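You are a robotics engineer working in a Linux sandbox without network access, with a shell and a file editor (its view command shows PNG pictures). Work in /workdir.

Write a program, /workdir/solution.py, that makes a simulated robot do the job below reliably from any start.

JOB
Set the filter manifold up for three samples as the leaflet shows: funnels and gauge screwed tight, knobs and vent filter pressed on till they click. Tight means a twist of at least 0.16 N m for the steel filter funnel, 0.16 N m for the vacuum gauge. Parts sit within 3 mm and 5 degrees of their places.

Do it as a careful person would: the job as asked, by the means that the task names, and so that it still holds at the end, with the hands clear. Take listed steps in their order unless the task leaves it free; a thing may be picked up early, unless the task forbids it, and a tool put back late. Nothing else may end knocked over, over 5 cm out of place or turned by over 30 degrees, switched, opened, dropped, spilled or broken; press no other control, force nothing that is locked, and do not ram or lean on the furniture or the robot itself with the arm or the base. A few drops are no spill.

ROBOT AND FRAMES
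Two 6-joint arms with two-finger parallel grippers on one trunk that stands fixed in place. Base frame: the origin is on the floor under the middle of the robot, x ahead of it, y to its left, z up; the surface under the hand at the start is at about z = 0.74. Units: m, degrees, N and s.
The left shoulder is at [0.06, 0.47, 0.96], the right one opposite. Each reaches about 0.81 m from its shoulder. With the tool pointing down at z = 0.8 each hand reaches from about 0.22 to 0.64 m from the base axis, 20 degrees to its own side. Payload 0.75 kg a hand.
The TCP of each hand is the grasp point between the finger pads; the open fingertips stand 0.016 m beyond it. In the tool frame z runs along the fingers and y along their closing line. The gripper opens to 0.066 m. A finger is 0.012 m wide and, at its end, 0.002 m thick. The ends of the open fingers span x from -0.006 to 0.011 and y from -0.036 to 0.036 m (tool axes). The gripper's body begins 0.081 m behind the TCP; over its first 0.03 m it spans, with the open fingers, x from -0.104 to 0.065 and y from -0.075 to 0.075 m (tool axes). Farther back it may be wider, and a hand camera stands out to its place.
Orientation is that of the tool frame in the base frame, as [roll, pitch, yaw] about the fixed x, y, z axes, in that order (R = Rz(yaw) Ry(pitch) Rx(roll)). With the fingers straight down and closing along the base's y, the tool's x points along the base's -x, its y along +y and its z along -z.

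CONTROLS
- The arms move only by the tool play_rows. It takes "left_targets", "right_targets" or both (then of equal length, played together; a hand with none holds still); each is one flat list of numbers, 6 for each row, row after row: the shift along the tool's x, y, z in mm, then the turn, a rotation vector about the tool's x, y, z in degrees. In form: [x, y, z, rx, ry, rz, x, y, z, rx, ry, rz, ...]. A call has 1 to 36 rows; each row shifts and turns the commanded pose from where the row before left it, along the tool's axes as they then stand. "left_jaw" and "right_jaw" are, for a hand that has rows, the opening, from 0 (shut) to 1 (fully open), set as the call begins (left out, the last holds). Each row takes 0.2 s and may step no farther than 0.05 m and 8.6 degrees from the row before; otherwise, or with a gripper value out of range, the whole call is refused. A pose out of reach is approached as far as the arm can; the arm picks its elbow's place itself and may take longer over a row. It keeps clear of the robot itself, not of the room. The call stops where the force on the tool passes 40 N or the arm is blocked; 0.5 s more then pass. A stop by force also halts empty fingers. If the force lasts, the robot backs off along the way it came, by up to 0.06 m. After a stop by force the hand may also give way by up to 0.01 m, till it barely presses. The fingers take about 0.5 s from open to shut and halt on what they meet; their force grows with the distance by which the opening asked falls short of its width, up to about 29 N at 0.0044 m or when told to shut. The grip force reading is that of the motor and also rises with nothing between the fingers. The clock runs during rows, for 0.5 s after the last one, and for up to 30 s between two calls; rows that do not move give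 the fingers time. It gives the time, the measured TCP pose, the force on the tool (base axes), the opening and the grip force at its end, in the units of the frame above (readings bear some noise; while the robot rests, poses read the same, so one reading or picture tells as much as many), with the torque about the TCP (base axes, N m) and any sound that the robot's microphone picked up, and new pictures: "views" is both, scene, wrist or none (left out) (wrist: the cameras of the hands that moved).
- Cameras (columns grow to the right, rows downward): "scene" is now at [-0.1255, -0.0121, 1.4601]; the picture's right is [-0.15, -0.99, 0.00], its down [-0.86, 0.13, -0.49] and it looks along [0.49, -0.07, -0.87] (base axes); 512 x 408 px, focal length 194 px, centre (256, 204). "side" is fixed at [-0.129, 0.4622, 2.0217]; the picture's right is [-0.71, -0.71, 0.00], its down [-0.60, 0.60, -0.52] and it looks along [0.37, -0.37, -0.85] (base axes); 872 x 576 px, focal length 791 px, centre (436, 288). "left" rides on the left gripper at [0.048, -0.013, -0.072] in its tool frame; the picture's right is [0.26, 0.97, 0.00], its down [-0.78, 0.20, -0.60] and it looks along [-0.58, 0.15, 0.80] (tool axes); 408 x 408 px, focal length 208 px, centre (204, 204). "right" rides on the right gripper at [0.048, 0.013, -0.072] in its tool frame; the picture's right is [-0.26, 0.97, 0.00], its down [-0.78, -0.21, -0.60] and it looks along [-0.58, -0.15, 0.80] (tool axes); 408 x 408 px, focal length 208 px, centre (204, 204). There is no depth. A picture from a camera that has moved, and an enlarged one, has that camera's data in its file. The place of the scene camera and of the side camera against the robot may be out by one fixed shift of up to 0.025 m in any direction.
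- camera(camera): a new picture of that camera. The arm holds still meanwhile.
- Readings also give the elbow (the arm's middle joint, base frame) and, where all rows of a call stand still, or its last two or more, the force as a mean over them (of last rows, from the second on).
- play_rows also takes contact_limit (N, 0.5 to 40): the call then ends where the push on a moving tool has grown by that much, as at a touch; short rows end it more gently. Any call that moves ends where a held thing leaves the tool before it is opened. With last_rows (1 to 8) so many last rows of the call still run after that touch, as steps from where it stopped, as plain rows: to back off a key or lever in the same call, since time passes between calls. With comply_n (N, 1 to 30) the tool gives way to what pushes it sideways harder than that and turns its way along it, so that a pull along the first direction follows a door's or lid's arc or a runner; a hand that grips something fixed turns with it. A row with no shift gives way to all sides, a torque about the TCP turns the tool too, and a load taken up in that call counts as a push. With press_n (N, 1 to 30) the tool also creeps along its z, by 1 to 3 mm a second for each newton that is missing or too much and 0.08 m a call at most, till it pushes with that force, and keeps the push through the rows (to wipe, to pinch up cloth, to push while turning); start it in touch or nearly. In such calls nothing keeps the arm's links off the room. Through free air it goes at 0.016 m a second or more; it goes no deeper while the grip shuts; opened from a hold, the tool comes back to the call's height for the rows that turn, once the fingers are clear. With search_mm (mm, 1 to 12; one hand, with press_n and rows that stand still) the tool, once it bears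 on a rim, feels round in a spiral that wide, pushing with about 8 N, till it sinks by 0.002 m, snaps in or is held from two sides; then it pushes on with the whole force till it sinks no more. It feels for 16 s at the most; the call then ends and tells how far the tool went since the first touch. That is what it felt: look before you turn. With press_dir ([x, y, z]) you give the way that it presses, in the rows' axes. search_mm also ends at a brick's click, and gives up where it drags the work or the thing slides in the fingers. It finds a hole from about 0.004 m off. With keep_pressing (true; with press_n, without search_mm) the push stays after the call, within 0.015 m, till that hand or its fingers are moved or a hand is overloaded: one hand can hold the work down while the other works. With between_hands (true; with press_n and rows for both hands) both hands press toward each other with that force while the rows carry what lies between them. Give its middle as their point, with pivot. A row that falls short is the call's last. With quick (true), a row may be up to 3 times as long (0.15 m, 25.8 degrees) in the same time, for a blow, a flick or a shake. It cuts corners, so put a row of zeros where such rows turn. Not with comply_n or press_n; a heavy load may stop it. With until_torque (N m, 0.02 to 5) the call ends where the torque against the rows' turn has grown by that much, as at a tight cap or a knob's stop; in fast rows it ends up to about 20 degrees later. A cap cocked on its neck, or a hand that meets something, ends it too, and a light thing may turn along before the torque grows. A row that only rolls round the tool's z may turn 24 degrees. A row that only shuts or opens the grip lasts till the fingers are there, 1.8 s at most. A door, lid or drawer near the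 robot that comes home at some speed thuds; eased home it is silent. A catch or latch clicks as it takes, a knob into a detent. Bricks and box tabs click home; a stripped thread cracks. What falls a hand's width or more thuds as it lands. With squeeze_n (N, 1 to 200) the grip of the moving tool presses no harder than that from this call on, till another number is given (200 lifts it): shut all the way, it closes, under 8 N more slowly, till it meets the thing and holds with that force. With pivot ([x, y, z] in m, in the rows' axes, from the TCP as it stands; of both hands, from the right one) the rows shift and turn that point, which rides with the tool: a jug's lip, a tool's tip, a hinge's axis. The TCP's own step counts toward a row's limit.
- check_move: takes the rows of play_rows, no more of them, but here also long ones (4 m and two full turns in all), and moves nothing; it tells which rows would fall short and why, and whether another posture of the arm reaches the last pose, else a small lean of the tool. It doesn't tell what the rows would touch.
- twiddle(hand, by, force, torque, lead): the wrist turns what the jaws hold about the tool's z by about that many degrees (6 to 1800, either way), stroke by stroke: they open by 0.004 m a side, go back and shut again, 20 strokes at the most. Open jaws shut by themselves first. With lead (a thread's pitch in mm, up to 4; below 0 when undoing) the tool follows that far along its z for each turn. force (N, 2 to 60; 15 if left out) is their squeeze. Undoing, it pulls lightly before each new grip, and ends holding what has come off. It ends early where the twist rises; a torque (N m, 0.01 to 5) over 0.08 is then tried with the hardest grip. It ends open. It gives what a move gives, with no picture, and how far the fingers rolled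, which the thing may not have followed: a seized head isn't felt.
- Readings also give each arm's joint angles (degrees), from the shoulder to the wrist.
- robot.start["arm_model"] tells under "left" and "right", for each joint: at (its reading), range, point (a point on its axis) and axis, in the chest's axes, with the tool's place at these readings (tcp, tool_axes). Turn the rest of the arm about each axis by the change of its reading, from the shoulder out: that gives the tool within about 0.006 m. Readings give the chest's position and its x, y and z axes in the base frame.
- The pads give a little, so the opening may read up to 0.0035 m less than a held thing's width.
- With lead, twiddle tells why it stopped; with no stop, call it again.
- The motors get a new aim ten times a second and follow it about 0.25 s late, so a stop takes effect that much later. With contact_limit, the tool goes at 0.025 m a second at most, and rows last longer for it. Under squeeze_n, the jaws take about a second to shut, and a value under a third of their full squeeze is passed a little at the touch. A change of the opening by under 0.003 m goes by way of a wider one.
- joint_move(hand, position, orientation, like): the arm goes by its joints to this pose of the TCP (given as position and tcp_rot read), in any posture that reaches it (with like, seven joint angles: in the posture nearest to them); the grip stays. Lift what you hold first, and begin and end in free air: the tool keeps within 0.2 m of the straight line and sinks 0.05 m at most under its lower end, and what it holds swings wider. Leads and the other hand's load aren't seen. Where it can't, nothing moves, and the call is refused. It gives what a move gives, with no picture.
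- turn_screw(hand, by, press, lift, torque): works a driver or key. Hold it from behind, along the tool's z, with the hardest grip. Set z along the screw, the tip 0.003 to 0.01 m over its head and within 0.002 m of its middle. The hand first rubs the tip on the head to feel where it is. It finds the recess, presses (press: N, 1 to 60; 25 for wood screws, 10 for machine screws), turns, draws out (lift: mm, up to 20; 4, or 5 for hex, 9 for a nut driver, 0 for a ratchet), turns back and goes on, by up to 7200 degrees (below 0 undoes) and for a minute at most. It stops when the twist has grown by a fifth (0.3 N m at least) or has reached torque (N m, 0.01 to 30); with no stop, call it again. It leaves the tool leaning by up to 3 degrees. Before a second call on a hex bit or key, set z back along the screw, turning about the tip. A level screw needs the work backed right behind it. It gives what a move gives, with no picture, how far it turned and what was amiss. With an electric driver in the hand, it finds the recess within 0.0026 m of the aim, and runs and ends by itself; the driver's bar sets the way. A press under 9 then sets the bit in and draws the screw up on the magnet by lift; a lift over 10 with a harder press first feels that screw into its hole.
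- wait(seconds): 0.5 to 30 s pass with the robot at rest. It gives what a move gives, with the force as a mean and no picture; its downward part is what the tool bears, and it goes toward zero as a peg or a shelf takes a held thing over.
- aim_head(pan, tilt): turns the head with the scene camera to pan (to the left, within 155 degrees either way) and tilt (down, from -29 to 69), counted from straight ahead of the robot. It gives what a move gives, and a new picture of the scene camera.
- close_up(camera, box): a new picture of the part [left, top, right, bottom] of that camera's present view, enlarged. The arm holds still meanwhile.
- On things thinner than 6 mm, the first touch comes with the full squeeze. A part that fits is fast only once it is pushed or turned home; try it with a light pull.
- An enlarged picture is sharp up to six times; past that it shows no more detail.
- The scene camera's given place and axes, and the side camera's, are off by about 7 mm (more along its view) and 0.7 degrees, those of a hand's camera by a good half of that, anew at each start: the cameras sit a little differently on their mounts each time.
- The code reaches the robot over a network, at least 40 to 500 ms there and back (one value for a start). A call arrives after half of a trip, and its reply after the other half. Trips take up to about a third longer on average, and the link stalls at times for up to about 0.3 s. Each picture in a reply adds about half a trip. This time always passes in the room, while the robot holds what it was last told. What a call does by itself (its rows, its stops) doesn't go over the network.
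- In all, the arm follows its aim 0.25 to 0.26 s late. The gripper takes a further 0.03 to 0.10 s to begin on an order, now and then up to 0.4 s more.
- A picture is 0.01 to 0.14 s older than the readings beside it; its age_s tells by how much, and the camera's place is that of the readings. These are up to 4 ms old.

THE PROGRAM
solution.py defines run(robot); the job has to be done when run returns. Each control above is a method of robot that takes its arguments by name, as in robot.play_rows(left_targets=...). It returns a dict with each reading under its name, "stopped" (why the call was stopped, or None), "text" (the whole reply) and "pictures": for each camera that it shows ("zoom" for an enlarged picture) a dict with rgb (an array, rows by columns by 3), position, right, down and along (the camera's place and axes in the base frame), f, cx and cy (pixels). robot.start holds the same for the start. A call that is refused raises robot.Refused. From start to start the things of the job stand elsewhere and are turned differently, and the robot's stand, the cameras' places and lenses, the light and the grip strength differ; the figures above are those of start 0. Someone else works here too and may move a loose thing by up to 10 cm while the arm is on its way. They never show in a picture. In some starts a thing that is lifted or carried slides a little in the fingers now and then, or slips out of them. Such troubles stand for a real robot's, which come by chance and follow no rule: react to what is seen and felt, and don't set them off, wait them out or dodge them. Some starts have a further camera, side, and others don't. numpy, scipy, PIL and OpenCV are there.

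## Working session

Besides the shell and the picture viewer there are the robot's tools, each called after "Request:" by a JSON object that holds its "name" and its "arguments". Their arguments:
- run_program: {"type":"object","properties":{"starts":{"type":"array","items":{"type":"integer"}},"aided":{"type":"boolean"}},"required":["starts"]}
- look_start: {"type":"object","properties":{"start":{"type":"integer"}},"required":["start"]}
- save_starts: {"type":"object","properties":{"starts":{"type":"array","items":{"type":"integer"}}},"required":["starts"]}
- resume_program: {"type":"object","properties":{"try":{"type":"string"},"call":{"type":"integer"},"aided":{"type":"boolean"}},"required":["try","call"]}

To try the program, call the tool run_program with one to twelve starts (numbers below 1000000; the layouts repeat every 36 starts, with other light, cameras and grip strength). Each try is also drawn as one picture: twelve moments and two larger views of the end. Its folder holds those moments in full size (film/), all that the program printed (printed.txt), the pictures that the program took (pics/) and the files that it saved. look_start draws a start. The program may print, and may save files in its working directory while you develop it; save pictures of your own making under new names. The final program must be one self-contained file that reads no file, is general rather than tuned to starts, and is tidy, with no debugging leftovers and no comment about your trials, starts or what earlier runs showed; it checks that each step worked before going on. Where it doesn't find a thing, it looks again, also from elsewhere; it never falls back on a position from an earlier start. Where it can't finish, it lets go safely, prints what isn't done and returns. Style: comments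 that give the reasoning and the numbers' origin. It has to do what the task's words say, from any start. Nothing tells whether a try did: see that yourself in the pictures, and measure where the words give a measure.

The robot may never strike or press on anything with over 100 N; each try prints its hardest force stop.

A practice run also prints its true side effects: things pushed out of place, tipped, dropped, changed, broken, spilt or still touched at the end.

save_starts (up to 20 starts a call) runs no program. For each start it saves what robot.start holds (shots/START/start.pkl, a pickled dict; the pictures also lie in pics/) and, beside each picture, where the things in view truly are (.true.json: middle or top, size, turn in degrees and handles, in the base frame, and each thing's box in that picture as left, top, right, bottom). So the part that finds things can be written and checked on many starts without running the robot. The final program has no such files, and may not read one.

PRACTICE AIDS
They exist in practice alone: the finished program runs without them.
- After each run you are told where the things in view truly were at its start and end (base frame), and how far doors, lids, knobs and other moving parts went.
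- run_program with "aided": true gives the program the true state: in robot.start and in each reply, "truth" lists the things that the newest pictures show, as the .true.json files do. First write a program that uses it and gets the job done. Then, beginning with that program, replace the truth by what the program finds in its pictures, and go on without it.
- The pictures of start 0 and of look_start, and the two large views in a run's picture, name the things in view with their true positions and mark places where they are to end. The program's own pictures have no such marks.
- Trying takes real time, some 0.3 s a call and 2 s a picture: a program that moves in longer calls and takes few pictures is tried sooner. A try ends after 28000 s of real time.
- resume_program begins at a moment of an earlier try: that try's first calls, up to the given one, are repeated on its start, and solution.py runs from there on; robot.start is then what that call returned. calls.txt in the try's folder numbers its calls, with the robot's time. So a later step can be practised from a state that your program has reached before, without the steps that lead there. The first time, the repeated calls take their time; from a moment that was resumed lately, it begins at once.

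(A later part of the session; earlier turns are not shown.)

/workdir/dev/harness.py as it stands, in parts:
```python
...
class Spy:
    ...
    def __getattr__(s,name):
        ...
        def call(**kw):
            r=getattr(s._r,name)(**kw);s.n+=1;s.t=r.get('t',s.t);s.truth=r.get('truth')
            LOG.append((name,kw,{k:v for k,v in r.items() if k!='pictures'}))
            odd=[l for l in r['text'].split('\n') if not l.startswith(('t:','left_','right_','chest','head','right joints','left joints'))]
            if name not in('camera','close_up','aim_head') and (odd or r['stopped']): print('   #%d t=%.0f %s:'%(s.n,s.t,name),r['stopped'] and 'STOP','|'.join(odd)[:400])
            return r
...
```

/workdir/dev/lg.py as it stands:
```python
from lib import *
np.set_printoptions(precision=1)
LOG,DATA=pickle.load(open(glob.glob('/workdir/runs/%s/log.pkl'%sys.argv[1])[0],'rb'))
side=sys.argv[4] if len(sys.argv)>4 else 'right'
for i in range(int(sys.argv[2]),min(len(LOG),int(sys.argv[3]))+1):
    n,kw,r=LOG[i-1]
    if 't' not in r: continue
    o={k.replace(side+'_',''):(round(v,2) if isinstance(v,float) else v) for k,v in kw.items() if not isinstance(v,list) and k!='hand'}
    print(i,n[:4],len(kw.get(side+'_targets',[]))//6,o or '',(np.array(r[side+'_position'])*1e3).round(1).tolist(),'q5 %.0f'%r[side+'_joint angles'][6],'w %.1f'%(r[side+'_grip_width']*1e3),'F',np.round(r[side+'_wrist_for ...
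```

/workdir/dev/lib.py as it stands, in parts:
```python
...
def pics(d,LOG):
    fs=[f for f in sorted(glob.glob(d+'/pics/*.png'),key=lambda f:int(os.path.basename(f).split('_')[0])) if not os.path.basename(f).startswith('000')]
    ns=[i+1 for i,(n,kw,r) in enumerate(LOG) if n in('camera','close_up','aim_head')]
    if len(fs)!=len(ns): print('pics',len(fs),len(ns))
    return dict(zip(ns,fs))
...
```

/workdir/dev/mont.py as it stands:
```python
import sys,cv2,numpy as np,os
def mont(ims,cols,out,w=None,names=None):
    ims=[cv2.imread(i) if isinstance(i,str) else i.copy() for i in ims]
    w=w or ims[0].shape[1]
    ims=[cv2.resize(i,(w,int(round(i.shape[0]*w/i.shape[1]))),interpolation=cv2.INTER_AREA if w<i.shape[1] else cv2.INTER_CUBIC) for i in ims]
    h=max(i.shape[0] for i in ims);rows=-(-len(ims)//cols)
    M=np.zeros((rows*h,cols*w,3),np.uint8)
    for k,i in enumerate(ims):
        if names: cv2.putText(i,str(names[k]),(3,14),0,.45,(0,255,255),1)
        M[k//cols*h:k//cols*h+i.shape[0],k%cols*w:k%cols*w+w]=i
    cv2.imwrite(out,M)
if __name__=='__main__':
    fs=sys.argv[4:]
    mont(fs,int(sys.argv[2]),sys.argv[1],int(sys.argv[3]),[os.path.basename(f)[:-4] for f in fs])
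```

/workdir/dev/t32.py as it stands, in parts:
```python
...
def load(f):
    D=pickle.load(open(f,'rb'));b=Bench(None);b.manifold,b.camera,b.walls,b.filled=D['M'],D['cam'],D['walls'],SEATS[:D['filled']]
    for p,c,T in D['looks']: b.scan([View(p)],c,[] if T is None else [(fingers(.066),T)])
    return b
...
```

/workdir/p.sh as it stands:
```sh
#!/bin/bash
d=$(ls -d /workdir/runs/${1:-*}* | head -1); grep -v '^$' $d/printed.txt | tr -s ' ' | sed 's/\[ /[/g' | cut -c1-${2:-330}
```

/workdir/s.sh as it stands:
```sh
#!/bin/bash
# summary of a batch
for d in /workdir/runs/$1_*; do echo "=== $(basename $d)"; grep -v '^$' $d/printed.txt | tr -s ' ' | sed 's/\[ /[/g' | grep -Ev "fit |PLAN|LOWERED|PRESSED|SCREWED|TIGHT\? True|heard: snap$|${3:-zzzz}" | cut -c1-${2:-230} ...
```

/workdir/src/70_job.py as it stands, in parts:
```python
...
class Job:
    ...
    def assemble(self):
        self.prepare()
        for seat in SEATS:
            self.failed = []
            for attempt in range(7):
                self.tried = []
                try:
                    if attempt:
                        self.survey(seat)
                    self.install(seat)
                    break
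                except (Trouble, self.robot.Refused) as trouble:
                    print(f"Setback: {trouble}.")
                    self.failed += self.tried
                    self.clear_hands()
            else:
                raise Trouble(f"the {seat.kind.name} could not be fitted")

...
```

Request:
{"name": "run_program", "arguments": {"starts": [53,40,42,46,47,49,73,74,75,77,79,86], "aided": true}}

```text
start 53: the program ran to its end; ended at 1391 s after 580 calls; force stops 0; side effects: none; picture: runs/020_start53/film.png
truly, at the start (base frame, m): steel filter support middle [0.367, -0.166, 0.746], turned 44.0 degrees; green membrane holder middle [0.48, 0.012, 0.745], turned 179.0 degrees; red seal ring middle [0.496, -0.641, 0.745], turned -17.0 degrees; funnel lid middle [0.61, -0.596, 0.753], turned 77.0 degrees; steel filter support middle [0.439, 0.21, 0.746], turned 120.0 degrees; green membrane holder middle [0.577, 0.146, 0.745], turned -100.0 degrees; red seal ring middle [0.316, -0.725, 0.745], turned 58.0 degrees; funnel lid middle [0.317, -0.633, 0.753], turned 128.0 degrees; steel filter support middle [0.4, 0.067, 0.746], turned 89.0 degrees; green membrane holder middle [0.321, -0.006, 0.745], turned 116.0 degrees; red seal ring middle [0.465, -0.81, 0.745], turned -33.0 degrees; funnel lid middle [0.377, -0.54, 0.753], turned 154.0 degrees; steel filter funnel middle [0.484, 0.113, 0.786], turned -23.0 degrees; yellow valve knob middle [0.586, -0.524, 0.749], turned -8.0 degrees; steel filter funnel middle [0.613, -0.106, 0.786], turned 13.0 degrees; yellow valve knob middle [0.498, -0.555, 0.749], turned 111.0 degrees
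truly, at the end (base frame, m): steel filter support middle [0.485, -0.155, 0.813], turned 104.0 degrees; green membrane holder middle [0.485, -0.345, 0.821], turned 60.0 degrees; red seal ring middle [0.485, -0.249, 0.828], turned 14.0 degrees; funnel lid middle [0.485, -0.155, 0.897], turned 94.0 degrees; steel filter support middle [0.485, -0.345, 0.813], turned 0.0 degrees; green membrane holder middle [0.485, -0.249, 0.821], turned -115.0 degrees; red seal ring middle [0.485, -0.345, 0.828], turned -166.0 degrees; funnel lid middle [0.485, -0.25, 0.897], turned -126.0 degrees; steel filter support middle [0.485, -0.25, 0.813], turned 15.0 degrees; green membrane holder middle [0.486, -0.154, 0.821], turned 116.0 degrees; red seal ring middle [0.485, -0.155, 0.828], turned 74.0 degrees; funnel lid middle [0.486, -0.345, 0.897], turned 155.0 degrees; steel filter funnel middle [0.485, -0.25, 0.844], turned -24.0 degrees; yellow valve knob middle [0.429, -0.345, 0.789], turned 52.0 degrees; steel filter funnel middle [0.485, -0.345, 0.844], turned 44.0 degrees; yellow valve knob middle [0.429, -0.25, 0.789], turned 111.0 degrees

start 40: the program ran to its end; ended at 1504 s after 600 calls; force stops 0; side effects: none; picture: runs/020_start40/film.png
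truly, at the start (base frame, m): steel filter support middle [0.244, 0.321, 0.746], turned -65.0 degrees; green membrane holder middle [0.32, 0.279, 0.745], turned -94.0 degrees; red seal ring middle [0.24, -0.304, 0.745], turned -42.0 degrees; funnel lid middle [0.342, -0.57, 0.753], turned -114.0 degrees; steel filter support middle [0.328, 0.049, 0.746], turned -101.0 degrees; green membrane holder middle [0.265, -0.049, 0.745], turned 88.0 degrees; red seal ring middle [0.423, -0.586, 0.745], turned -98.0 degrees; funnel lid middle [0.356, -0.678, 0.753], turned -150.0 degrees; steel filter support middle [0.345, 0.197, 0.746], turned 149.0 degrees; green membrane holder middle [0.411, 0.127, 0.745], turned -173.0 degrees; red seal ring middle [0.511, -0.588, 0.745], turned 112.0 degrees; funnel lid middle [0.278, -0.772, 0.753], turned 150.0 degrees; steel filter funnel middle [0.437, 0.313, 0.786], turned -131.0 degrees; yellow valve knob middle [0.279, -0.188, 0.749], turned -143.0 degrees; steel filter funnel middle [0.506, 0.086, 0.786], turned 40.0 degrees; yellow valve knob middle [0.535, -0.499, 0.749], turned 7.0 degrees
truly, at the end (base frame, m): steel filter support middle [0.386, -0.345, 0.813], turned 10.0 degrees; green membrane holder middle [0.386, -0.25, 0.821], turned 116.0 degrees; red seal ring middle [0.385, -0.345, 0.828], turned -132.0 degrees; funnel lid middle [0.384, -0.155, 0.897], turned -83.0 degrees; steel filter support middle [0.385, -0.155, 0.813], turned -161.0 degrees; green membrane holder middle [0.385, -0.155, 0.821], turned 118.0 degrees; red seal ring middle [0.385, -0.154, 0.828], turned -21.0 degrees; funnel lid middle [0.385, -0.25, 0.897], turned -120.0 degrees; steel filter support middle [0.385, -0.25, 0.813],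 turned 15.0 degrees; green membrane holder middle [0.386, -0.345, 0.821], turned 127.0 degrees; red seal ring middle [0.385, -0.25, 0.828], turned 38.0 degrees; funnel lid middle [0.385, -0.345, 0.897], turned -150.0 degrees; steel filter funnel middle [0.385, -0.155, 0.844], turned 125.0 degrees; yellow valve knob middle [0.329, -0.155, 0.789], turned 8.0 degrees; steel filter funnel middle [0.385, -0.25, 0.844], turned -5.0 degrees; yellow valve knob middle [0.329, -0.25, 0.789], turned -53.0 degrees

start 42: the program ran to its end; ended at 597 s after 219 calls; force stops 6, the hardest at 44 N; side effects: none; picture: runs/020_start42/film.png
truly, at the start (base frame, m): steel filter support middle [0.319, 0.126, 0.746], turned 180.0 degrees; green membrane holder middle [0.249, 0.234, 0.745], turned 124.0 degrees; red seal ring middle [0.293, -0.765, 0.745], turned -141.0 degrees; funnel lid middle [0.503, -0.414, 0.753], turned 106.0 degrees; steel filter support middle [0.326, 0.041, 0.746], turned -58.0 degrees; green membrane holder middle [0.518, 0.057, 0.745], turned -93.0 degrees; red seal ring middle [0.546, -0.541, 0.745], turned 175.0 degrees; funnel lid middle [0.348, -0.681, 0.753], turned 58.0 degrees; steel filter support middle [0.243, 0.126, 0.746], turned 108.0 degrees; green membrane holder middle [0.418, 0.1, 0.745], turned -118.0 degrees; red seal ring middle [0.596, -0.668, 0.745], turned -161.0 degrees; funnel lid middle [0.361, -0.546, 0.753], turned -118.0 degrees; steel filter funnel middle [0.554, -0.043, 0.786], turned -85.0 degrees; yellow valve knob middle [0.191, -0.743, 0.749], turned -70.0 degrees; steel filter funnel middle [0.254, -0.149, 0.786], turned -30.0 degrees; yellow valve knob middle [0.216, -0.569,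 0.749], turned 59.0 degrees
truly, at the end (base frame, m): steel filter support middle [0.319, 0.126, 0.746], turned 180.0 degrees; green membrane holder middle [0.249, 0.234, 0.745], turned 124.0 degrees; red seal ring middle [0.293, -0.765, 0.745], turned -141.0 degrees; funnel lid middle [0.503, -0.414, 0.753], turned 106.0 degrees; steel filter support middle [0.326, 0.041, 0.746], turned -58.0 degrees; green membrane holder middle [0.518, 0.057, 0.745], turned -93.0 degrees; red seal ring middle [0.546, -0.541, 0.745], turned 175.0 degrees; funnel lid middle [0.348, -0.681, 0.753], turned 58.0 degrees; steel filter support middle [0.243, 0.126, 0.746], turned 108.0 degrees; green membrane holder middle [0.418, 0.1, 0.745], turned -118.0 degrees; red seal ring middle [0.596, -0.668, 0.745], turned -161.0 degrees; funnel lid middle [0.361, -0.546, 0.753], turned -118.0 degrees; steel filter funnel middle [0.554, -0.043, 0.786], turned -85.0 degrees; yellow valve knob middle [0.329, -0.155, 0.789], turned 170.0 degrees; steel filter funnel middle [0.254, -0.149, 0.786], turned -30.0 degrees; yellow valve knob middle [0.216, -0.569, 0.749], turned 59.0 degrees

start 46: the program ran to its end; ended at 1337 s after 538 calls; force stops 0; side effects: none; picture: runs/020_start46/film.png
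truly, at the start (base frame, m): steel filter support middle [0.284, 0.002, 0.746], turned 26.0 degrees; green membrane holder middle [0.285, -0.076, 0.745], turned 174.0 degrees; red seal ring middle [0.567, -0.32, 0.745], turned 115.0 degrees; funnel lid middle [0.558, -0.431, 0.753], turned 147.0 degrees; steel filter support middle [0.35, 0.212, 0.746], turned -11.0 degrees; green membrane holder middle [0.465, 0.022, 0.745], turned 109.0 degrees; red seal ring middle [0.29, -0.467, 0.745], turned -17.0 degrees; funnel lid middle [0.327, -0.823, 0.753], turned 94.0 degrees; steel filter support middle [0.33, 0.328, 0.746], turned -62.0 degrees; green membrane holder middle [0.614, 0.009, 0.745], turned -80.0 degrees; red seal ring middle [0.599, -0.623, 0.745], turned 122.0 degrees; funnel lid middle [0.504, -0.693, 0.753], turned -133.0 degrees; steel filter funnel middle [0.465, 0.099, 0.786], turned -90.0 degrees; yellow valve knob middle [0.514, -0.516, 0.749], turned -97.0 degrees; steel filter funnel middle [0.595, -0.112, 0.786], turned 8.0 degrees; yellow valve knob middle [0.25, -0.678, 0.749], turned -133.0 degrees
truly, at the end (base frame, m): steel filter support middle [0.436, -0.155, 0.813], turned -49.0 degrees; green membrane holder middle [0.436, -0.155, 0.821], turned -170.0 degrees; red seal ring middle [0.435, -0.345, 0.828], turned 115.0 degrees; funnel lid middle [0.435, -0.345, 0.897], turned 58.0 degrees; steel filter support middle [0.435, -0.345, 0.813], turned -161.0 degrees; green membrane holder middle [0.436, -0.25, 0.821], turned 65.0 degrees; red seal ring middle [0.435, -0.25, 0.828], turned -17.0 degrees; funnel lid middle [0.436, -0.154, 0.897], turned 139.0 degrees; steel filter support middle [0.436, -0.25, 0.813], turned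 164.0 degrees; green membrane holder middle [0.436, -0.345, 0.821], turned -109.0 degrees; red seal ring middle [0.435, -0.155, 0.828], turned -163.0 degrees; funnel lid middle [0.435, -0.25, 0.897], turned -103.0 degrees; steel filter funnel middle [0.435, -0.155, 0.844], turned -164.0 degrees; yellow valve knob middle [0.379, -0.25, 0.789], turned -66.0 degrees; steel filter funnel middle [0.435, -0.345, 0.844], turned 53.0 degrees; yellow valve knob middle [0.379, -0.155, 0.789], turned 93.0 degrees

start 47: the program ran to its end; ended at 1582 s after 611 calls; force stops 0; side effects: none; picture: runs/020_start47/film.png
truly, at the start (base frame, m): steel filter support middle [0.349, -0.074, 0.746], turned -22.0 degrees; green membrane holder middle [0.502, 0.129, 0.745], turned 17.0 degrees; red seal ring middle [0.544, -0.549, 0.745], turned -133.0 degrees; funnel lid middle [0.61, -0.378, 0.753], turned 117.0 degrees; steel filter support middle [0.362, 0.061, 0.746], turned -133.0 degrees; green membrane holder middle [0.661, 0.182, 0.745], turned -161.0 degrees; red seal ring middle [0.323, -0.451, 0.745], turned -52.0 degrees; funnel lid middle [0.402, -0.802, 0.753], turned -33.0 degrees; steel filter support middle [0.369, 0.181, 0.746], turned 30.0 degrees; green membrane holder middle [0.62, -0.06, 0.745], turned 118.0 degrees; red seal ring middle [0.337, -0.521, 0.745], turned -5.0 degrees; funnel lid middle [0.426, -0.609, 0.753], turned -113.0 degrees; steel filter funnel middle [0.458, 0.015, 0.786], turned -122.0 degrees; yellow valve knob middle [0.477, -0.758, 0.749], turned -38.0 degrees; steel filter funnel middle [0.588, 0.038, 0.786], turned -151.0 degrees; yellow valve knob middle [0.522, -0.683, 0.749], turned 176.0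 degrees
truly, at the end (base frame, m): steel filter support middle [0.485, -0.155, 0.813], turned -111.0 degrees; green membrane holder middle [0.485, -0.25, 0.821], turned 74.0 degrees; red seal ring middle [0.485, -0.154, 0.828], turned -58.0 degrees; funnel lid middle [0.485, -0.345, 0.897], turned 42.0 degrees; steel filter support middle [0.485, -0.25, 0.813], turned -148.0 degrees; green membrane holder middle [0.485, -0.154, 0.821], turned 168.0 degrees; red seal ring middle [0.485, -0.345, 0.828], turned 38.0 degrees; funnel lid middle [0.485, -0.155, 0.897], turned 10.0 degrees; steel filter support middle [0.485, -0.346, 0.813], turned -45.0 degrees; green membrane holder middle [0.485, -0.345, 0.821], turned 143.0 degrees; red seal ring middle [0.485, -0.25, 0.828], turned 55.0 degrees; funnel lid middle [0.485, -0.25, 0.897], turned -99.0 degrees; steel filter funnel middle [0.485, -0.155, 0.844], turned -167.0 degrees; yellow valve knob middle [0.429, -0.345, 0.789], turned -38.0 degrees; steel filter funnel middle [0.485, -0.25, 0.844], turned 77.0 degrees; yellow valve knob middle [0.429, -0.155, 0.789], turned -35.0 degrees

start 49: the program ran to its end; ended at 1528 s after 593 calls; force stops 0; side effects: none; picture: runs/020_start49/film.png
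truly, at the start (base frame, m): steel filter support middle [0.491, 0.1, 0.746], turned 5.0 degrees; green membrane holder middle [0.23, -0.194, 0.745], turned 14.0 degrees; red seal ring middle [0.443, -0.691, 0.745], turned 3.0 degrees; funnel lid middle [0.327, -0.718, 0.753], turned -10.0 degrees; steel filter support middle [0.255, 0.063, 0.746], turned -71.0 degrees; green membrane holder middle [0.384, 0.184, 0.745], turned -100.0 degrees; red seal ring middle [0.397, -0.819, 0.745], turned 80.0 degrees; funnel lid middle [0.398, -0.594, 0.753], turned 143.0 degrees; steel filter support middle [0.415, 0.285, 0.746], turned -133.0 degrees; green membrane holder middle [0.267, 0.171, 0.745], turned -35.0 degrees; red seal ring middle [0.503, -0.377, 0.745], turned 24.0 degrees; funnel lid middle [0.501, -0.798, 0.753], turned -70.0 degrees; steel filter funnel middle [0.578, 0.015, 0.786], turned -103.0 degrees; yellow valve knob middle [0.234, -0.477, 0.749], turned 115.0 degrees; steel filter funnel middle [0.582, 0.132, 0.786], turned 60.0 degrees; yellow valve knob middle [0.511, -0.643, 0.749], turned 108.0 degrees
truly, at the end (base frame, m): steel filter support middle [0.385, -0.345, 0.813], turned -70.0 degrees; green membrane holder middle [0.385, -0.155, 0.821], turned -92.0 degrees; red seal ring middle [0.385, -0.154, 0.828], turned 93.0 degrees; funnel lid middle [0.386, -0.155, 0.897], turned 49.0 degrees; steel filter support middle [0.385, -0.155, 0.813], turned -177.0 degrees; green membrane holder middle [0.386, -0.25, 0.821], turned 124.0 degrees; red seal ring middle [0.386, -0.25, 0.828], turned 125.0 degrees; funnel lid middle [0.386, -0.345, 0.897], turned 158.0 degrees; steel filter support middle [0.385, -0.25, 0.813], turned 76.0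 degrees; green membrane holder middle [0.385, -0.345, 0.821], turned -143.0 degrees; red seal ring middle [0.385, -0.345, 0.828], turned 143.0 degrees; funnel lid middle [0.385, -0.25, 0.897], turned -25.0 degrees; steel filter funnel middle [0.385, -0.345, 0.844], turned -104.0 degrees; yellow valve knob middle [0.329, -0.345, 0.789], turned -65.0 degrees; steel filter funnel middle [0.385, -0.25, 0.844], turned 15.0 degrees; yellow valve knob middle [0.329, -0.155, 0.789], turned -43.0 degrees

start 73: the program ran to its end; ended at 1247 s after 545 calls; force stops 0; side effects: none; picture: runs/020_start73/film.png
truly, at the start (base frame, m): steel filter support middle [0.257, -0.172, 0.746], turned -3.0 degrees; green membrane holder middle [0.272, 0.288, 0.745], turned -177.0 degrees; red seal ring middle [0.359, -0.567, 0.745], turned 33.0 degrees; funnel lid middle [0.547, -0.478, 0.753], turned -71.0 degrees; steel filter support middle [0.279, 0.118, 0.746], turned 97.0 degrees; green membrane holder middle [0.272, 0.197, 0.745], turned -86.0 degrees; red seal ring middle [0.232, -0.695, 0.745], turned 12.0 degrees; funnel lid middle [0.586, -0.735, 0.753], turned 93.0 degrees; steel filter support middle [0.597, 0.085, 0.746], turned 17.0 degrees; green membrane holder middle [0.557, -0.013, 0.745], turned 148.0 degrees; red seal ring middle [0.467, -0.608, 0.745], turned 122.0 degrees; funnel lid middle [0.275, -0.522, 0.753], turned 74.0 degrees; steel filter funnel middle [0.367, 0.345, 0.786], turned -22.0 degrees; yellow valve knob middle [0.396, -0.644, 0.749], turned 43.0 degrees; steel filter funnel middle [0.289, -0.06, 0.786], turned 123.0 degrees; yellow valve knob middle [0.407, -0.459, 0.749], turned -122.0 degrees
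truly, at the end (base frame, m): steel filter support middle [0.435, -0.105, 0.813], turned 27.0 degrees; green membrane holder middle [0.435, -0.2, 0.821], turned 109.0 degrees; red seal ring middle [0.435, -0.105, 0.828], turned 106.0 degrees; funnel lid middle [0.435, -0.201, 0.897], turned 19.0 degrees; steel filter support middle [0.435, -0.2, 0.813], turned -8.0 degrees; green membrane holder middle [0.435, -0.105, 0.821], turned -116.0 degrees; red seal ring middle [0.434, -0.296, 0.828], turned 164.0 degrees; funnel lid middle [0.435, -0.295, 0.897], turned -131.0 degrees; steel filter support middle [0.435, -0.296, 0.813], turned -12.0 degrees; green membrane holder middle [0.434, -0.296, 0.821], turned -46.0 degrees; red seal ring middle [0.435, -0.2, 0.828], turned 136.0 degrees; funnel lid middle [0.435, -0.105, 0.897], turned 89.0 degrees; steel filter funnel middle [0.435, -0.295, 0.844], turned -36.0 degrees; yellow valve knob middle [0.379, -0.105, 0.789], turned -76.0 degrees; steel filter funnel middle [0.435, -0.105, 0.844], turned 63.0 degrees; yellow valve knob middle [0.379, -0.295, 0.789], turned 178.0 degrees

start 74: the program ran to its end; ended at 1274 s after 527 calls; force stops 0; side effects: none; picture: runs/020_start74/film.png
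truly, at the start (base frame, m): steel filter support middle [0.274, 0.002, 0.746], turned -164.0 degrees; green membrane holder middle [0.562, -0.186, 0.745], turned 83.0 degrees; red seal ring middle [0.32, -0.532, 0.745], turned -37.0 degrees; funnel lid middle [0.59, -0.581, 0.753], turned 10.0 degrees; steel filter support middle [0.325, -0.125, 0.746], turned 97.0 degrees; green membrane holder middle [0.599, 0.049, 0.745], turned -32.0 degrees; red seal ring middle [0.416, -0.543, 0.745], turned -146.0 degrees; funnel lid middle [0.564, -0.365, 0.753], turned 157.0 degrees; steel filter support middle [0.323, 0.105, 0.746], turned -59.0 degrees; green membrane holder middle [0.378, 0.233, 0.745], turned 52.0 degrees; red seal ring middle [0.338, -0.742, 0.745], turned -161.0 degrees; funnel lid middle [0.34, -0.628, 0.753], turned -164.0 degrees; steel filter funnel middle [0.447, 0.054, 0.786], turned 81.0 degrees; yellow valve knob middle [0.508, -0.779, 0.749], turned 85.0 degrees; steel filter funnel middle [0.593, -0.064, 0.786], turned 141.0 degrees; yellow valve knob middle [0.318, -0.308, 0.749], turned 132.0 degrees
truly, at the end (base frame, m): steel filter support middle [0.435, -0.155, 0.813], turned 91.0 degrees; green membrane holder middle [0.435, -0.155, 0.821], turned -157.0 degrees; red seal ring middle [0.435, -0.25, 0.828], turned 8.0 degrees; funnel lid middle [0.435, -0.25, 0.897], turned 25.0 degrees; steel filter support middle [0.435, -0.25, 0.813], turned -53.0 degrees; green membrane holder middle [0.435, -0.345, 0.821], turned -77.0 degrees; red seal ring middle [0.435, -0.345, 0.828], turned -116.0 degrees; funnel lid middle [0.435, -0.345, 0.897], turned -158.0 degrees; steel filter support middle [0.435, -0.345, 0.813], turned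 -59.0 degrees; green membrane holder middle [0.435, -0.25, 0.821], turned -71.0 degrees; red seal ring middle [0.435, -0.156, 0.828], turned -48.0 degrees; funnel lid middle [0.435, -0.154, 0.897], turned -134.0 degrees; steel filter funnel middle [0.435, -0.155, 0.844], turned 2.0 degrees; yellow valve knob middle [0.379, -0.155, 0.789], turned 115.0 degrees; steel filter funnel middle [0.435, -0.345, 0.844], turned -175.0 degrees; yellow valve knob middle [0.379, -0.345, 0.789], turned 27.0 degrees

start 75: the program ran to its end; ended at 1837 s after 686 calls; force stops 0; side effects: none; picture: runs/020_start75/film.png
truly, at the start (base frame, m): steel filter support middle [0.286, -0.119, 0.746], turned -68.0 degrees; green membrane holder middle [0.515, 0.178, 0.745], turned -1.0 degrees; red seal ring middle [0.291, -0.419, 0.745], turned 135.0 degrees; funnel lid middle [0.367, -0.594, 0.753], turned -17.0 degrees; steel filter support middle [0.35, 0.246, 0.746], turned 77.0 degrees; green membrane holder middle [0.312, 0.075, 0.745], turned -122.0 degrees; red seal ring middle [0.563, -0.593, 0.745], turned -139.0 degrees; funnel lid middle [0.562, -0.414, 0.753], turned 170.0 degrees; steel filter support middle [0.395, 0.056, 0.746], turned 20.0 degrees; green membrane holder middle [0.337, 0.333, 0.745], turned 71.0 degrees; red seal ring middle [0.281, -0.505, 0.745], turned 9.0 degrees; funnel lid middle [0.69, -0.496, 0.753], turned 65.0 degrees; steel filter funnel middle [0.567, -0.142, 0.786], turned -47.0 degrees; yellow valve knob middle [0.5, -0.499, 0.749], turned -128.0 degrees; steel filter funnel middle [0.567, 0.054, 0.786], turned -129.0 degrees; yellow valve knob middle [0.403, -0.758, 0.749], turned 103.0 degrees
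truly, at the end (base frame, m): steel filter support middle [0.435, -0.105, 0.813], turned -53.0 degrees; green membrane holder middle [0.435, -0.295, 0.821], turned -15.0 degrees; red seal ring middle [0.435, -0.2, 0.828], turned 90.0 degrees; funnel lid middle [0.367, -0.594, 0.753], turned -17.0 degrees; green membrane holder middle [0.436, -0.104, 0.821], turned -121.0 degrees; red seal ring middle [0.436, -0.104, 0.828], turned -64.0 degrees; funnel lid middle [0.562, -0.414, 0.753], turned 170.0 degrees; steel filter support middle [0.435, -0.295, 0.813], turned -10.0 degrees; red seal ring middle [0.436, -0.295, 0.828], turned 100.0 degrees; funnel lid middle [0.69, -0.496, 0.753], turned 65.0 degrees; steel filter funnel middle [0.546, -0.026, 0.768], turned 130.0 degrees; yellow valve knob middle [0.379, -0.2, 0.789], turned -129.0 degrees; steel filter funnel middle [0.435, -0.2, 0.844], turned -39.0 degrees; yellow valve knob middle [0.379, -0.105, 0.789], turned -30.0 degrees; steel filter funnel middle [0.435, -0.105, 0.844], turned 76.0 degrees; yellow valve knob middle [0.379, -0.295, 0.789], turned -144.0 degrees

start 77: the program ran to its end; ended at 1473 s after 582 calls; force stops 0; side effects: none; picture: runs/020_start77/film.png
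truly, at the start (base frame, m): steel filter support middle [0.369, 0.294, 0.746], turned -14.0 degrees; green membrane holder middle [0.617, -0.062, 0.745], turned 108.0 degrees; red seal ring middle [0.606, -0.373, 0.745], turned 131.0 degrees; funnel lid middle [0.533, -0.747, 0.753], turned 97.0 degrees; steel filter support middle [0.391, 0.135, 0.746], turned 143.0 degrees; green membrane holder middle [0.34, -0.128, 0.745], turned -132.0 degrees; red seal ring middle [0.615, -0.581, 0.745], turned -164.0 degrees; funnel lid middle [0.694, -0.73, 0.753], turned 90.0 degrees; steel filter support middle [0.344, -0.034, 0.746], turned 101.0 degrees; green membrane holder middle [0.535, 0.241, 0.745], turned 52.0 degrees; red seal ring middle [0.437, -0.672, 0.745], turned 169.0 degrees; funnel lid middle [0.377, -0.536, 0.753], turned 166.0 degrees; steel filter funnel middle [0.485, 0.016, 0.786], turned 11.0 degrees; yellow valve knob middle [0.35, -0.465, 0.749], turned 164.0 degrees; steel filter funnel middle [0.693, 0.124, 0.786], turned 91.0 degrees; yellow valve knob middle [0.353, -0.662, 0.749], turned -48.0 degrees
truly, at the end (base frame, m): steel filter support middle [0.484, -0.25, 0.813], turned -104.0 degrees; green membrane holder middle [0.485, -0.345, 0.821], turned 153.0 degrees; red seal ring middle [0.485, -0.345, 0.828], turned 131.0 degrees; funnel lid middle [0.485, -0.155, 0.897], turned 127.0 degrees; steel filter support middle [0.484, -0.345, 0.813], turned -143.0 degrees; green membrane holder middle [0.484, -0.155, 0.821], turned 167.0 degrees; red seal ring middle [0.485, -0.25, 0.828], turned -135.0 degrees; funnel lid middle [0.485, -0.345, 0.897], turned 117.0 degrees; steel filter support middle [0.484, -0.155, 0.813],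 turned 41.0 degrees; green membrane holder middle [0.484, -0.25, 0.821], turned -7.0 degrees; red seal ring middle [0.485, -0.155, 0.828], turned -102.0 degrees; funnel lid middle [0.485, -0.25, 0.897], turned -180.0 degrees; steel filter funnel middle [0.485, -0.25, 0.844], turned -19.0 degrees; yellow valve knob middle [0.429, -0.25, 0.789], turned -120.0 degrees; steel filter funnel middle [0.485, -0.345, 0.844], turned 91.0 degrees; yellow valve knob middle [0.429, -0.155, 0.789], turned -18.0 degrees

start 79: the program ran to its end; ended at 1274 s after 550 calls; force stops 0; side effects: none; picture: runs/020_start79/film.png
truly, at the start (base frame, m): steel filter support middle [0.318, 0.193, 0.746], turned 14.0 degrees; green membrane holder middle [0.293, -0.156, 0.745], turned 105.0 degrees; red seal ring middle [0.319, -0.435, 0.745], turned -118.0 degrees; funnel lid middle [0.407, -0.623, 0.753], turned -112.0 degrees; steel filter support middle [0.469, 0.133, 0.746], turned 60.0 degrees; green membrane holder middle [0.565, -0.161, 0.745], turned 16.0 degrees; red seal ring middle [0.62, -0.47, 0.745], turned 114.0 degrees; funnel lid middle [0.595, -0.313, 0.753], turned -146.0 degrees; steel filter support middle [0.282, 0.061, 0.746], turned -92.0 degrees; green membrane holder middle [0.467, 0.219, 0.745], turned 38.0 degrees; red seal ring middle [0.516, -0.555, 0.745], turned 26.0 degrees; funnel lid middle [0.385, -0.723, 0.753], turned 53.0 degrees; steel filter funnel middle [0.564, 0.109, 0.786], turned 114.0 degrees; yellow valve knob middle [0.635, -0.64, 0.749], turned -48.0 degrees; steel filter funnel middle [0.556, 0.216, 0.786], turned -11.0 degrees; yellow valve knob middle [0.261, -0.553, 0.749], turned -166.0 degrees
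truly, at the end (base frame, m): steel filter support middle [0.435, -0.295, 0.813], turned -165.0 degrees; green membrane holder middle [0.436, -0.104, 0.821], turned 150.0 degrees; red seal ring middle [0.435, -0.295, 0.828], turned -42.0 degrees; funnel lid middle [0.435, -0.104, 0.897], turned -82.0 degrees; steel filter support middle [0.436, -0.2, 0.813], turned 120.0 degrees; green membrane holder middle [0.435, -0.2, 0.821], turned 106.0 degrees; red seal ring middle [0.436, -0.104, 0.828], turned 174.0 degrees; funnel lid middle [0.435, -0.296, 0.897], turned -11.0 degrees; steel filter support middle [0.436, -0.105, 0.813], turned -77.0 degrees; green membrane holder middle [0.435, -0.295, 0.821], turned -52.0 degrees; red seal ring middle [0.435, -0.2, 0.828], turned 41.0 degrees; funnel lid middle [0.436, -0.2, 0.897], turned 98.0 degrees; steel filter funnel middle [0.435, -0.295, 0.844], turned 113.0 degrees; yellow valve knob middle [0.379, -0.2, 0.789], turned -32.0 degrees; steel filter funnel middle [0.435, -0.105, 0.844], turned -101.0 degrees; yellow valve knob middle [0.379, -0.295, 0.789], turned -167.0 degrees

start 86: the program ran to its end; ended at 1576 s after 630 calls; force stops 0; side effects: none; picture: runs/020_start86/film.png
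truly, at the start (base frame, m): steel filter support middle [0.357, 0.067, 0.746], turned 152.0 degrees; green membrane holder middle [0.305, 0.311, 0.745], turned -85.0 degrees; red seal ring middle [0.297, -0.672, 0.745], turned -30.0 degrees; funnel lid middle [0.498, -0.562, 0.753], turned -22.0 degrees; steel filter support middle [0.315, -0.088, 0.746], turned 21.0 degrees; green membrane holder middle [0.581, 0.217, 0.745], turned -23.0 degrees; red seal ring middle [0.417, -0.731, 0.745], turned -122.0 degrees; funnel lid middle [0.56, -0.393, 0.753], turned -57.0 degrees; steel filter support middle [0.368, 0.154, 0.746], turned -154.0 degrees; green membrane holder middle [0.493, 0.231, 0.745], turned -62.0 degrees; red seal ring middle [0.386, -0.616, 0.745], turned -32.0 degrees; funnel lid middle [0.595, -0.602, 0.753], turned -65.0 degrees; steel filter funnel middle [0.465, 0.134, 0.786], turned -115.0 degrees; yellow valve knob middle [0.357, -0.479, 0.749], turned -16.0 degrees; steel filter funnel middle [0.425, 0.328, 0.786], turned -39.0 degrees; yellow valve knob middle [0.329, -0.41, 0.749], turned 164.0 degrees
truly, at the end (base frame, m): steel filter support middle [0.435, -0.201, 0.813], turned 62.0 degrees; green membrane holder middle [0.434, -0.2, 0.821], turned -54.0 degrees; red seal ring middle [0.434, -0.105, 0.828], turned 75.0 degrees; funnel lid middle [0.435, -0.2, 0.897], turned -7.0 degrees; steel filter support middle [0.435, -0.105, 0.813], turned 96.0 degrees; green membrane holder middle [0.435, -0.105, 0.821], turned -23.0 degrees; red seal ring middle [0.434, -0.294, 0.828], turned -2.0 degrees; funnel lid middle [0.435, -0.296, 0.897], turned 78.0 degrees; steel filter support middle [0.435, -0.295, 0.813], turned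 146.0 degrees; green membrane holder middle [0.435, -0.295, 0.821], turned -137.0 degrees; red seal ring middle [0.434, -0.2, 0.828], turned -2.0 degrees; funnel lid middle [0.435, -0.105, 0.897], turned -50.0 degrees; steel filter funnel middle [0.435, -0.105, 0.844], turned 155.0 degrees; yellow valve knob middle [0.379, -0.105, 0.789], turned 164.0 degrees; steel filter funnel middle [0.435, -0.295, 0.844], turned 75.0 degrees; yellow valve knob middle [0.379, -0.2, 0.789], turned 150.0 degrees
```

```bash
cd /workdir; ./s.sh 020 110 "STOP|^real|is set up|missing" 16 | sed 's/Setback: //;s/hand was stopped: stopped in row//'
```

```text
=== 020_start40
=== 020_start42
the right  5 (right hand): the force on the tool passed its limit at 
#58 t=186 CLEAR []
 #59 t=187 joint_move: None stops so far: 1, the hardest at 40 N
 #60 t=192 play_rows: None stops so far: 1, the hardest at 40 N
 #68 t=212 play_rows: None stops so far: 1, the hardest at 40 N
 #69 t=216 play_rows: None stops so far: 1, the hardest at 40 N
 #71 t=225 play_rows: None stops so far: 1, the hardest at 40 N
 #72 t=227 play_rows: None stops so far: 1, the hardest at 40 N
 #74 t=234 play_rows: None stops so far: 1, the hardest at 40 N
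 #76 t=245 play_rows: None stops so far: 1, the hardest at 40 N
 #77 t=247 play_rows: None stops so far: 1, the hardest at 40 N
 #79 t=250 play_rows: None stops so far: 1, the hardest at 40 N
 #81 t=253 play_rows: None stops so far: 1, the hardest at 40 N
 #82 t=254 play_rows: None stops so far: 1, the hardest at 40 N
the right  5 (right hand): the force on the tool passed its limit at 
#83 t=257 CLEAR []
=== 020_start46
=== 020_start47
the valve knob is not where it was.
#16 t=65 CLEAR []
the right  16 (right hand): the held thing left the tool; the command
#414 t=1031 CLEAR [('r', [429.0, -211.0, 955.0], 0.0)]
 FALLEN 91 -> 0
=== 020_start49
the filter support does not sit right.
#218 t=582 CLEAR []
=== 020_start53
the funnel is not where it was.
#395 t=964 CLEAR []
the right  12 (right hand): the held thing left the tool; the command
#535 t=1307 CLEAR [('r', [414.0, -499.0, 959.0], 0.0)]
=== 020_start73
the valve knob is not where it was.
#16 t=60 CLEAR []
=== 020_start74
the membrane holder is not where it was.
#203 t=488 CLEAR []
=== 020_start75
the right  12 (right hand): the held thing left the tool; the command
#377 t=852 CLEAR [('r', [558.0, -125.0, 963.0], 0.0)]
 TILTED steel filter funnel [0.546, -0.026, 0.768] 91
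 FALLEN 91 -> 0
the funnel is not where it was.
#522 t=1282 CLEAR []
 TILTED steel filter funnel [0.546, -0.026, 0.768] 91
no funnel is in sight and in reach.
#548 t=1348 CLEAR []
 TILTED steel filter funnel [0.546, -0.026, 0.768] 91
 FALLEN 91 -> 0
the funnel is not where it was.
#576 t=1465 CLEAR []
 TILTED steel filter funnel [0.546, -0.026, 0.768] 91
no funnel is in sight and in reach.
#603 t=1536 CLEAR []
=== 020_start77
=== 020_start79
the funnel is not where it was.
#389 t=895 CLEAR []
=== 020_start86
the right  9 (right hand): the held thing left the tool; the commande
#74 t=176 CLEAR [('r', [309.0, 6.0, 863.0], 0.0)]
the left  20 (left hand): the held thing left the tool; the commanded
#421 t=1015 CLEAR [('l', [288.0, -40.0, 855.0], 0.0)]
 TILTED steel filter funnel [0.297, 0.15, 0.769] 91
 FALLEN 91 -> 90
 FALLEN 90 -> 0
```

```bash
cd /workdir && sed -i "s/'right joints','left joints'))/'right joints','left joints','stops so far','force stops so far'))/" dev/harness.py; ./p.sh 020_start42 330 | grep -v "so far: ., the hardest at .. N$" | awk '/PLAN knob/{n++} n>=3' | head -7; ./p.sh 020_start42 250 | grep "PLAN knob\|STOP"; cd dev; python lg.py 020_start42 54 59 right | cut -c1-220; cd ..; ./p.sh 020_start75 150 | awk '/FALLEN/{n++} n>=1' | grep -v "missing\|perched" | head -3;  ./p.sh 020_start75 150 | grep -B1 FALLEN | grep PLAN; ./p.sh 020_start49 150 | grep -B8 "does not sit right"
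```

```text
#75 t=234 PLAN knob cost 4.8 R0 yaw -165->-180 [264.7 -694.4] 
 #78 fit sight_part knob sh 0.86 n 62 sur 0.4 [-1.6 1. -0.1 -0. 0.1 0. ]
 #80 fit sight_part knob sh 0.96 n 85 sur 0.7 [-0.5 -0.8 -0.4 -0.1 0. 0. ]
 #83 t=257 play_rows: STOP stops so far: 2, the hardest at 40 N|stopped in row 5 (right hand): the force on the tool passed its limit at 40 N (the readings are from after the stop); the commanded pose is now the measured one
Setback: the right hand was stopped: stopped in row 5 (right hand): the force on the tool passed its limit at 40 N (the readings are from after the stop); the commanded pose is now the measured one.
#83 t=257 CLEAR []
#92 missing ['knob']
#30 t=116 PLAN knob cost 3.7 R0 yaw -60->0 [179.5 -760.9] 
#51 t=166 PLAN knob cost 3.7 R0 yaw -15->0 [264.7 -694.4] 
 #58 t=186 play_rows: STOP stops so far: 1, the hardest at 40 N|stopped in row 5 (right hand): the force on the tool passed its limit at 40 N (the readings are from after the stop); the commanded pose is now the measured one
#75 t=234 PLAN knob cost 4.8 R0 yaw -165->-180 [264.7 -694.4] 
 #83 t=257 play_rows: STOP stops so far: 2, the hardest at 40 N|stopped in row 5 (right hand): the force on the tool passed its limit at 40 N (the readings are from after the stop); the commanded pose is now the measured one
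#98 t=296 PLAN knob cost 5.1 R0 yaw -15->0 [264.7 -694.4] 
 #106 t=316 play_rows: STOP stops so far: 3, the hardest at 44 N|stopped in row 4 (right hand): the force on the tool passed its limit at 44 N (the readings are from after the stop); the commanded pose is now the measured one
#121 t=353 PLAN knob cost 5.8 R12 yaw 30->30 [264.7 -694.4] 
 #130 t=374 play_rows: STOP stops so far: 4, the hardest at 44 N|stopped in row 1 (right hand): the force on the tool passed its limit at 43 N (the readings are from after the stop); the commanded pose is now the measured one
#148 t=424 PLAN knob cost 6.3 R0 yaw -165->-180 [265.9 -696.5] 
 #156 t=447 play_rows: STOP stops so far: 5, the hardest at 44 N|stopped in row 5 (right hand): the force on the tool passed its limit at 40 N (the readings are from after the stop); the commanded pose is now the measured one
#171 t=487 PLAN knob cost 7.2 R12 yaw 30->30 [265.9 -696.5] 
 #180 t=508 play_rows: STOP stops so far: 6, the hardest at 44 N|stopped in row 1 (right hand): the force on the tool passed its limit at 44 N (the readings are from after the stop); the commanded pose is now the measured one
55 play 7  [282.6, -672.7, 757.4] q5 -28 w 40.3 F [-2, 3, 23] Mz 0.1  
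57 play 5  [282.6, -673.1, 756.9] q5 -29 w 40.9 F [-10, 9, 32] Mz 0.1  
58 play 5  [282.5, -672.7, 757.3] q5 -29 w 40.9 F [0, 2, 8] Mz 0.02 STOP 
59 join 0  [282.6, -672.8, 757.2] q5 -29 w 40.6 F [-4, 4, 16] Mz 0.09  
 FALLEN 91 -> 0
 #522 fit sight_part funnel sh 0.38 n 140 sur 0.7 [-0.7 -3.4 0.8 -0.3 1.2 -0.1]
Setback: the funnel is not where it was.
#519 t=1265 PLAN funnel cost 18.9 L48 yaw 0->15 [131.6 211.2] via [502.9 159.4] 
#574 t=1434 PLAN funnel cost 20.3 L48 yaw 0->15 [131.5 207.5] via [502.3 157.7] 
#629 t=1625 PLAN funnel cost 21.3 L48 yaw 0->15 [131.2 202.4] via [502.4 157.9] 
 #210 fit look support sh 0.67 n 207 sur 0.2 [-0.1 0.1 0.1 0.1 -0.2 -0. ]
 #210 fit sight_manifold sh 0.73 n 430 sur 0.7 [0.4 -0.7 -0.4 -0.1 -0.1 -0. ]
 #212 fit look support sh 0.65 n 199 sur 0.2 [-0.1 -0. 0.1 -0.1 0.2 -0. ]
 #212 fit sight_manifold sh 0.72 n 407 sur 0.8 [-0.1 0.3 -0.1 0. 0.1 0. ]
#215 t=578 LOWERED support off [-0.8 -0.1 0. ] lean 0.5 w 42.8 g 33 F [-0.2, -0.6, 0.4] tw -0.00
 #218 fit sight_manifold sh 0.73 n 474 sur 1.0 [-0.3 -0.4 -0.4 -0.1 -0. -0. ]
 #218 fit inspect support sh 0.58 n 163 sur 3.1 [-2.1 -0.9 2.8 0.6 3.7 -0.2]
 #218 fit perched support sh 0.60 n 167 sur 1.1 [-2.1 -0.8 -1.6 2.4 1.5 -0.8]
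Setback: the filter support does not sit right.
```

```bash
cd /workdir && ./p.sh 020_start42 170 | awk '/#51 t=166/{n=1} n' | head -4; cd dev; python lg.py 020_start42 51 56 right | cut -c1-120; python - <<'EOF'
from lib import *
d='../runs/020_start42/';e='../runs/020_start75/'
LOG,_=pickle.load(open(e+'log.pkl','rb'));P=pics(e,LOG)
fs=[f for f in sorted(glob.glob(d+'f00*.jpg')) if 51<int(f[-8:-4])<58]
z=[n for n in P if n>522 and 'zoom' in P[n]][:6]
print(fs)
ims=[cv2.imread(f) for f in fs+[e+'f0522.jpg',P[z[4]],'../runs/020_start49/f0218.jpg',P[[n for n in P if n>522 and 'scene' in P[n]][0]]]]
mont([cv2.resize(i,(408,408)) for i in ims],3,'/tmp/a.png',400)
EOF
```

```text
#51 t=166 PLAN knob cost 3.7 R0 yaw -15->0 [264.7 -694.4] 
 #54 fit sight_part knob sh 0.93 n 70 sur 1.2 [0.7 -5. 0.8 -0.1 -0. 0. ]
 #56 fit sight_part knob sh 0.92 n 82 sur 0.6 [0.4 -1. -0.2 -0.1 -0. 0. ]
 #58 t=186 play_rows: STOP stops so far: 1, the hardest at 40 N|stopped in row 5 (right hand): the force on the tool passed its limit at 40 N (the readings are from after
52 play 36 {'jaw': 0.61} [277.5, -668.0, 796.2] q5 -28 w 40.3 F [1, 0, 1] Mz 0.06  
53 play 5 {'jaw': 0.61} [278.3, -667.9, 777.7] q5 -28 w 40.3 F [1, -1, 1] Mz -0.04  
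55 play 7  [282.6, -672.7, 757.4] q5 -28 w 40.3 F [-2, 3, 23] Mz 0.1  
['../runs/020_start42/f0054.jpg', '../runs/020_start42/f0056.jpg']
```

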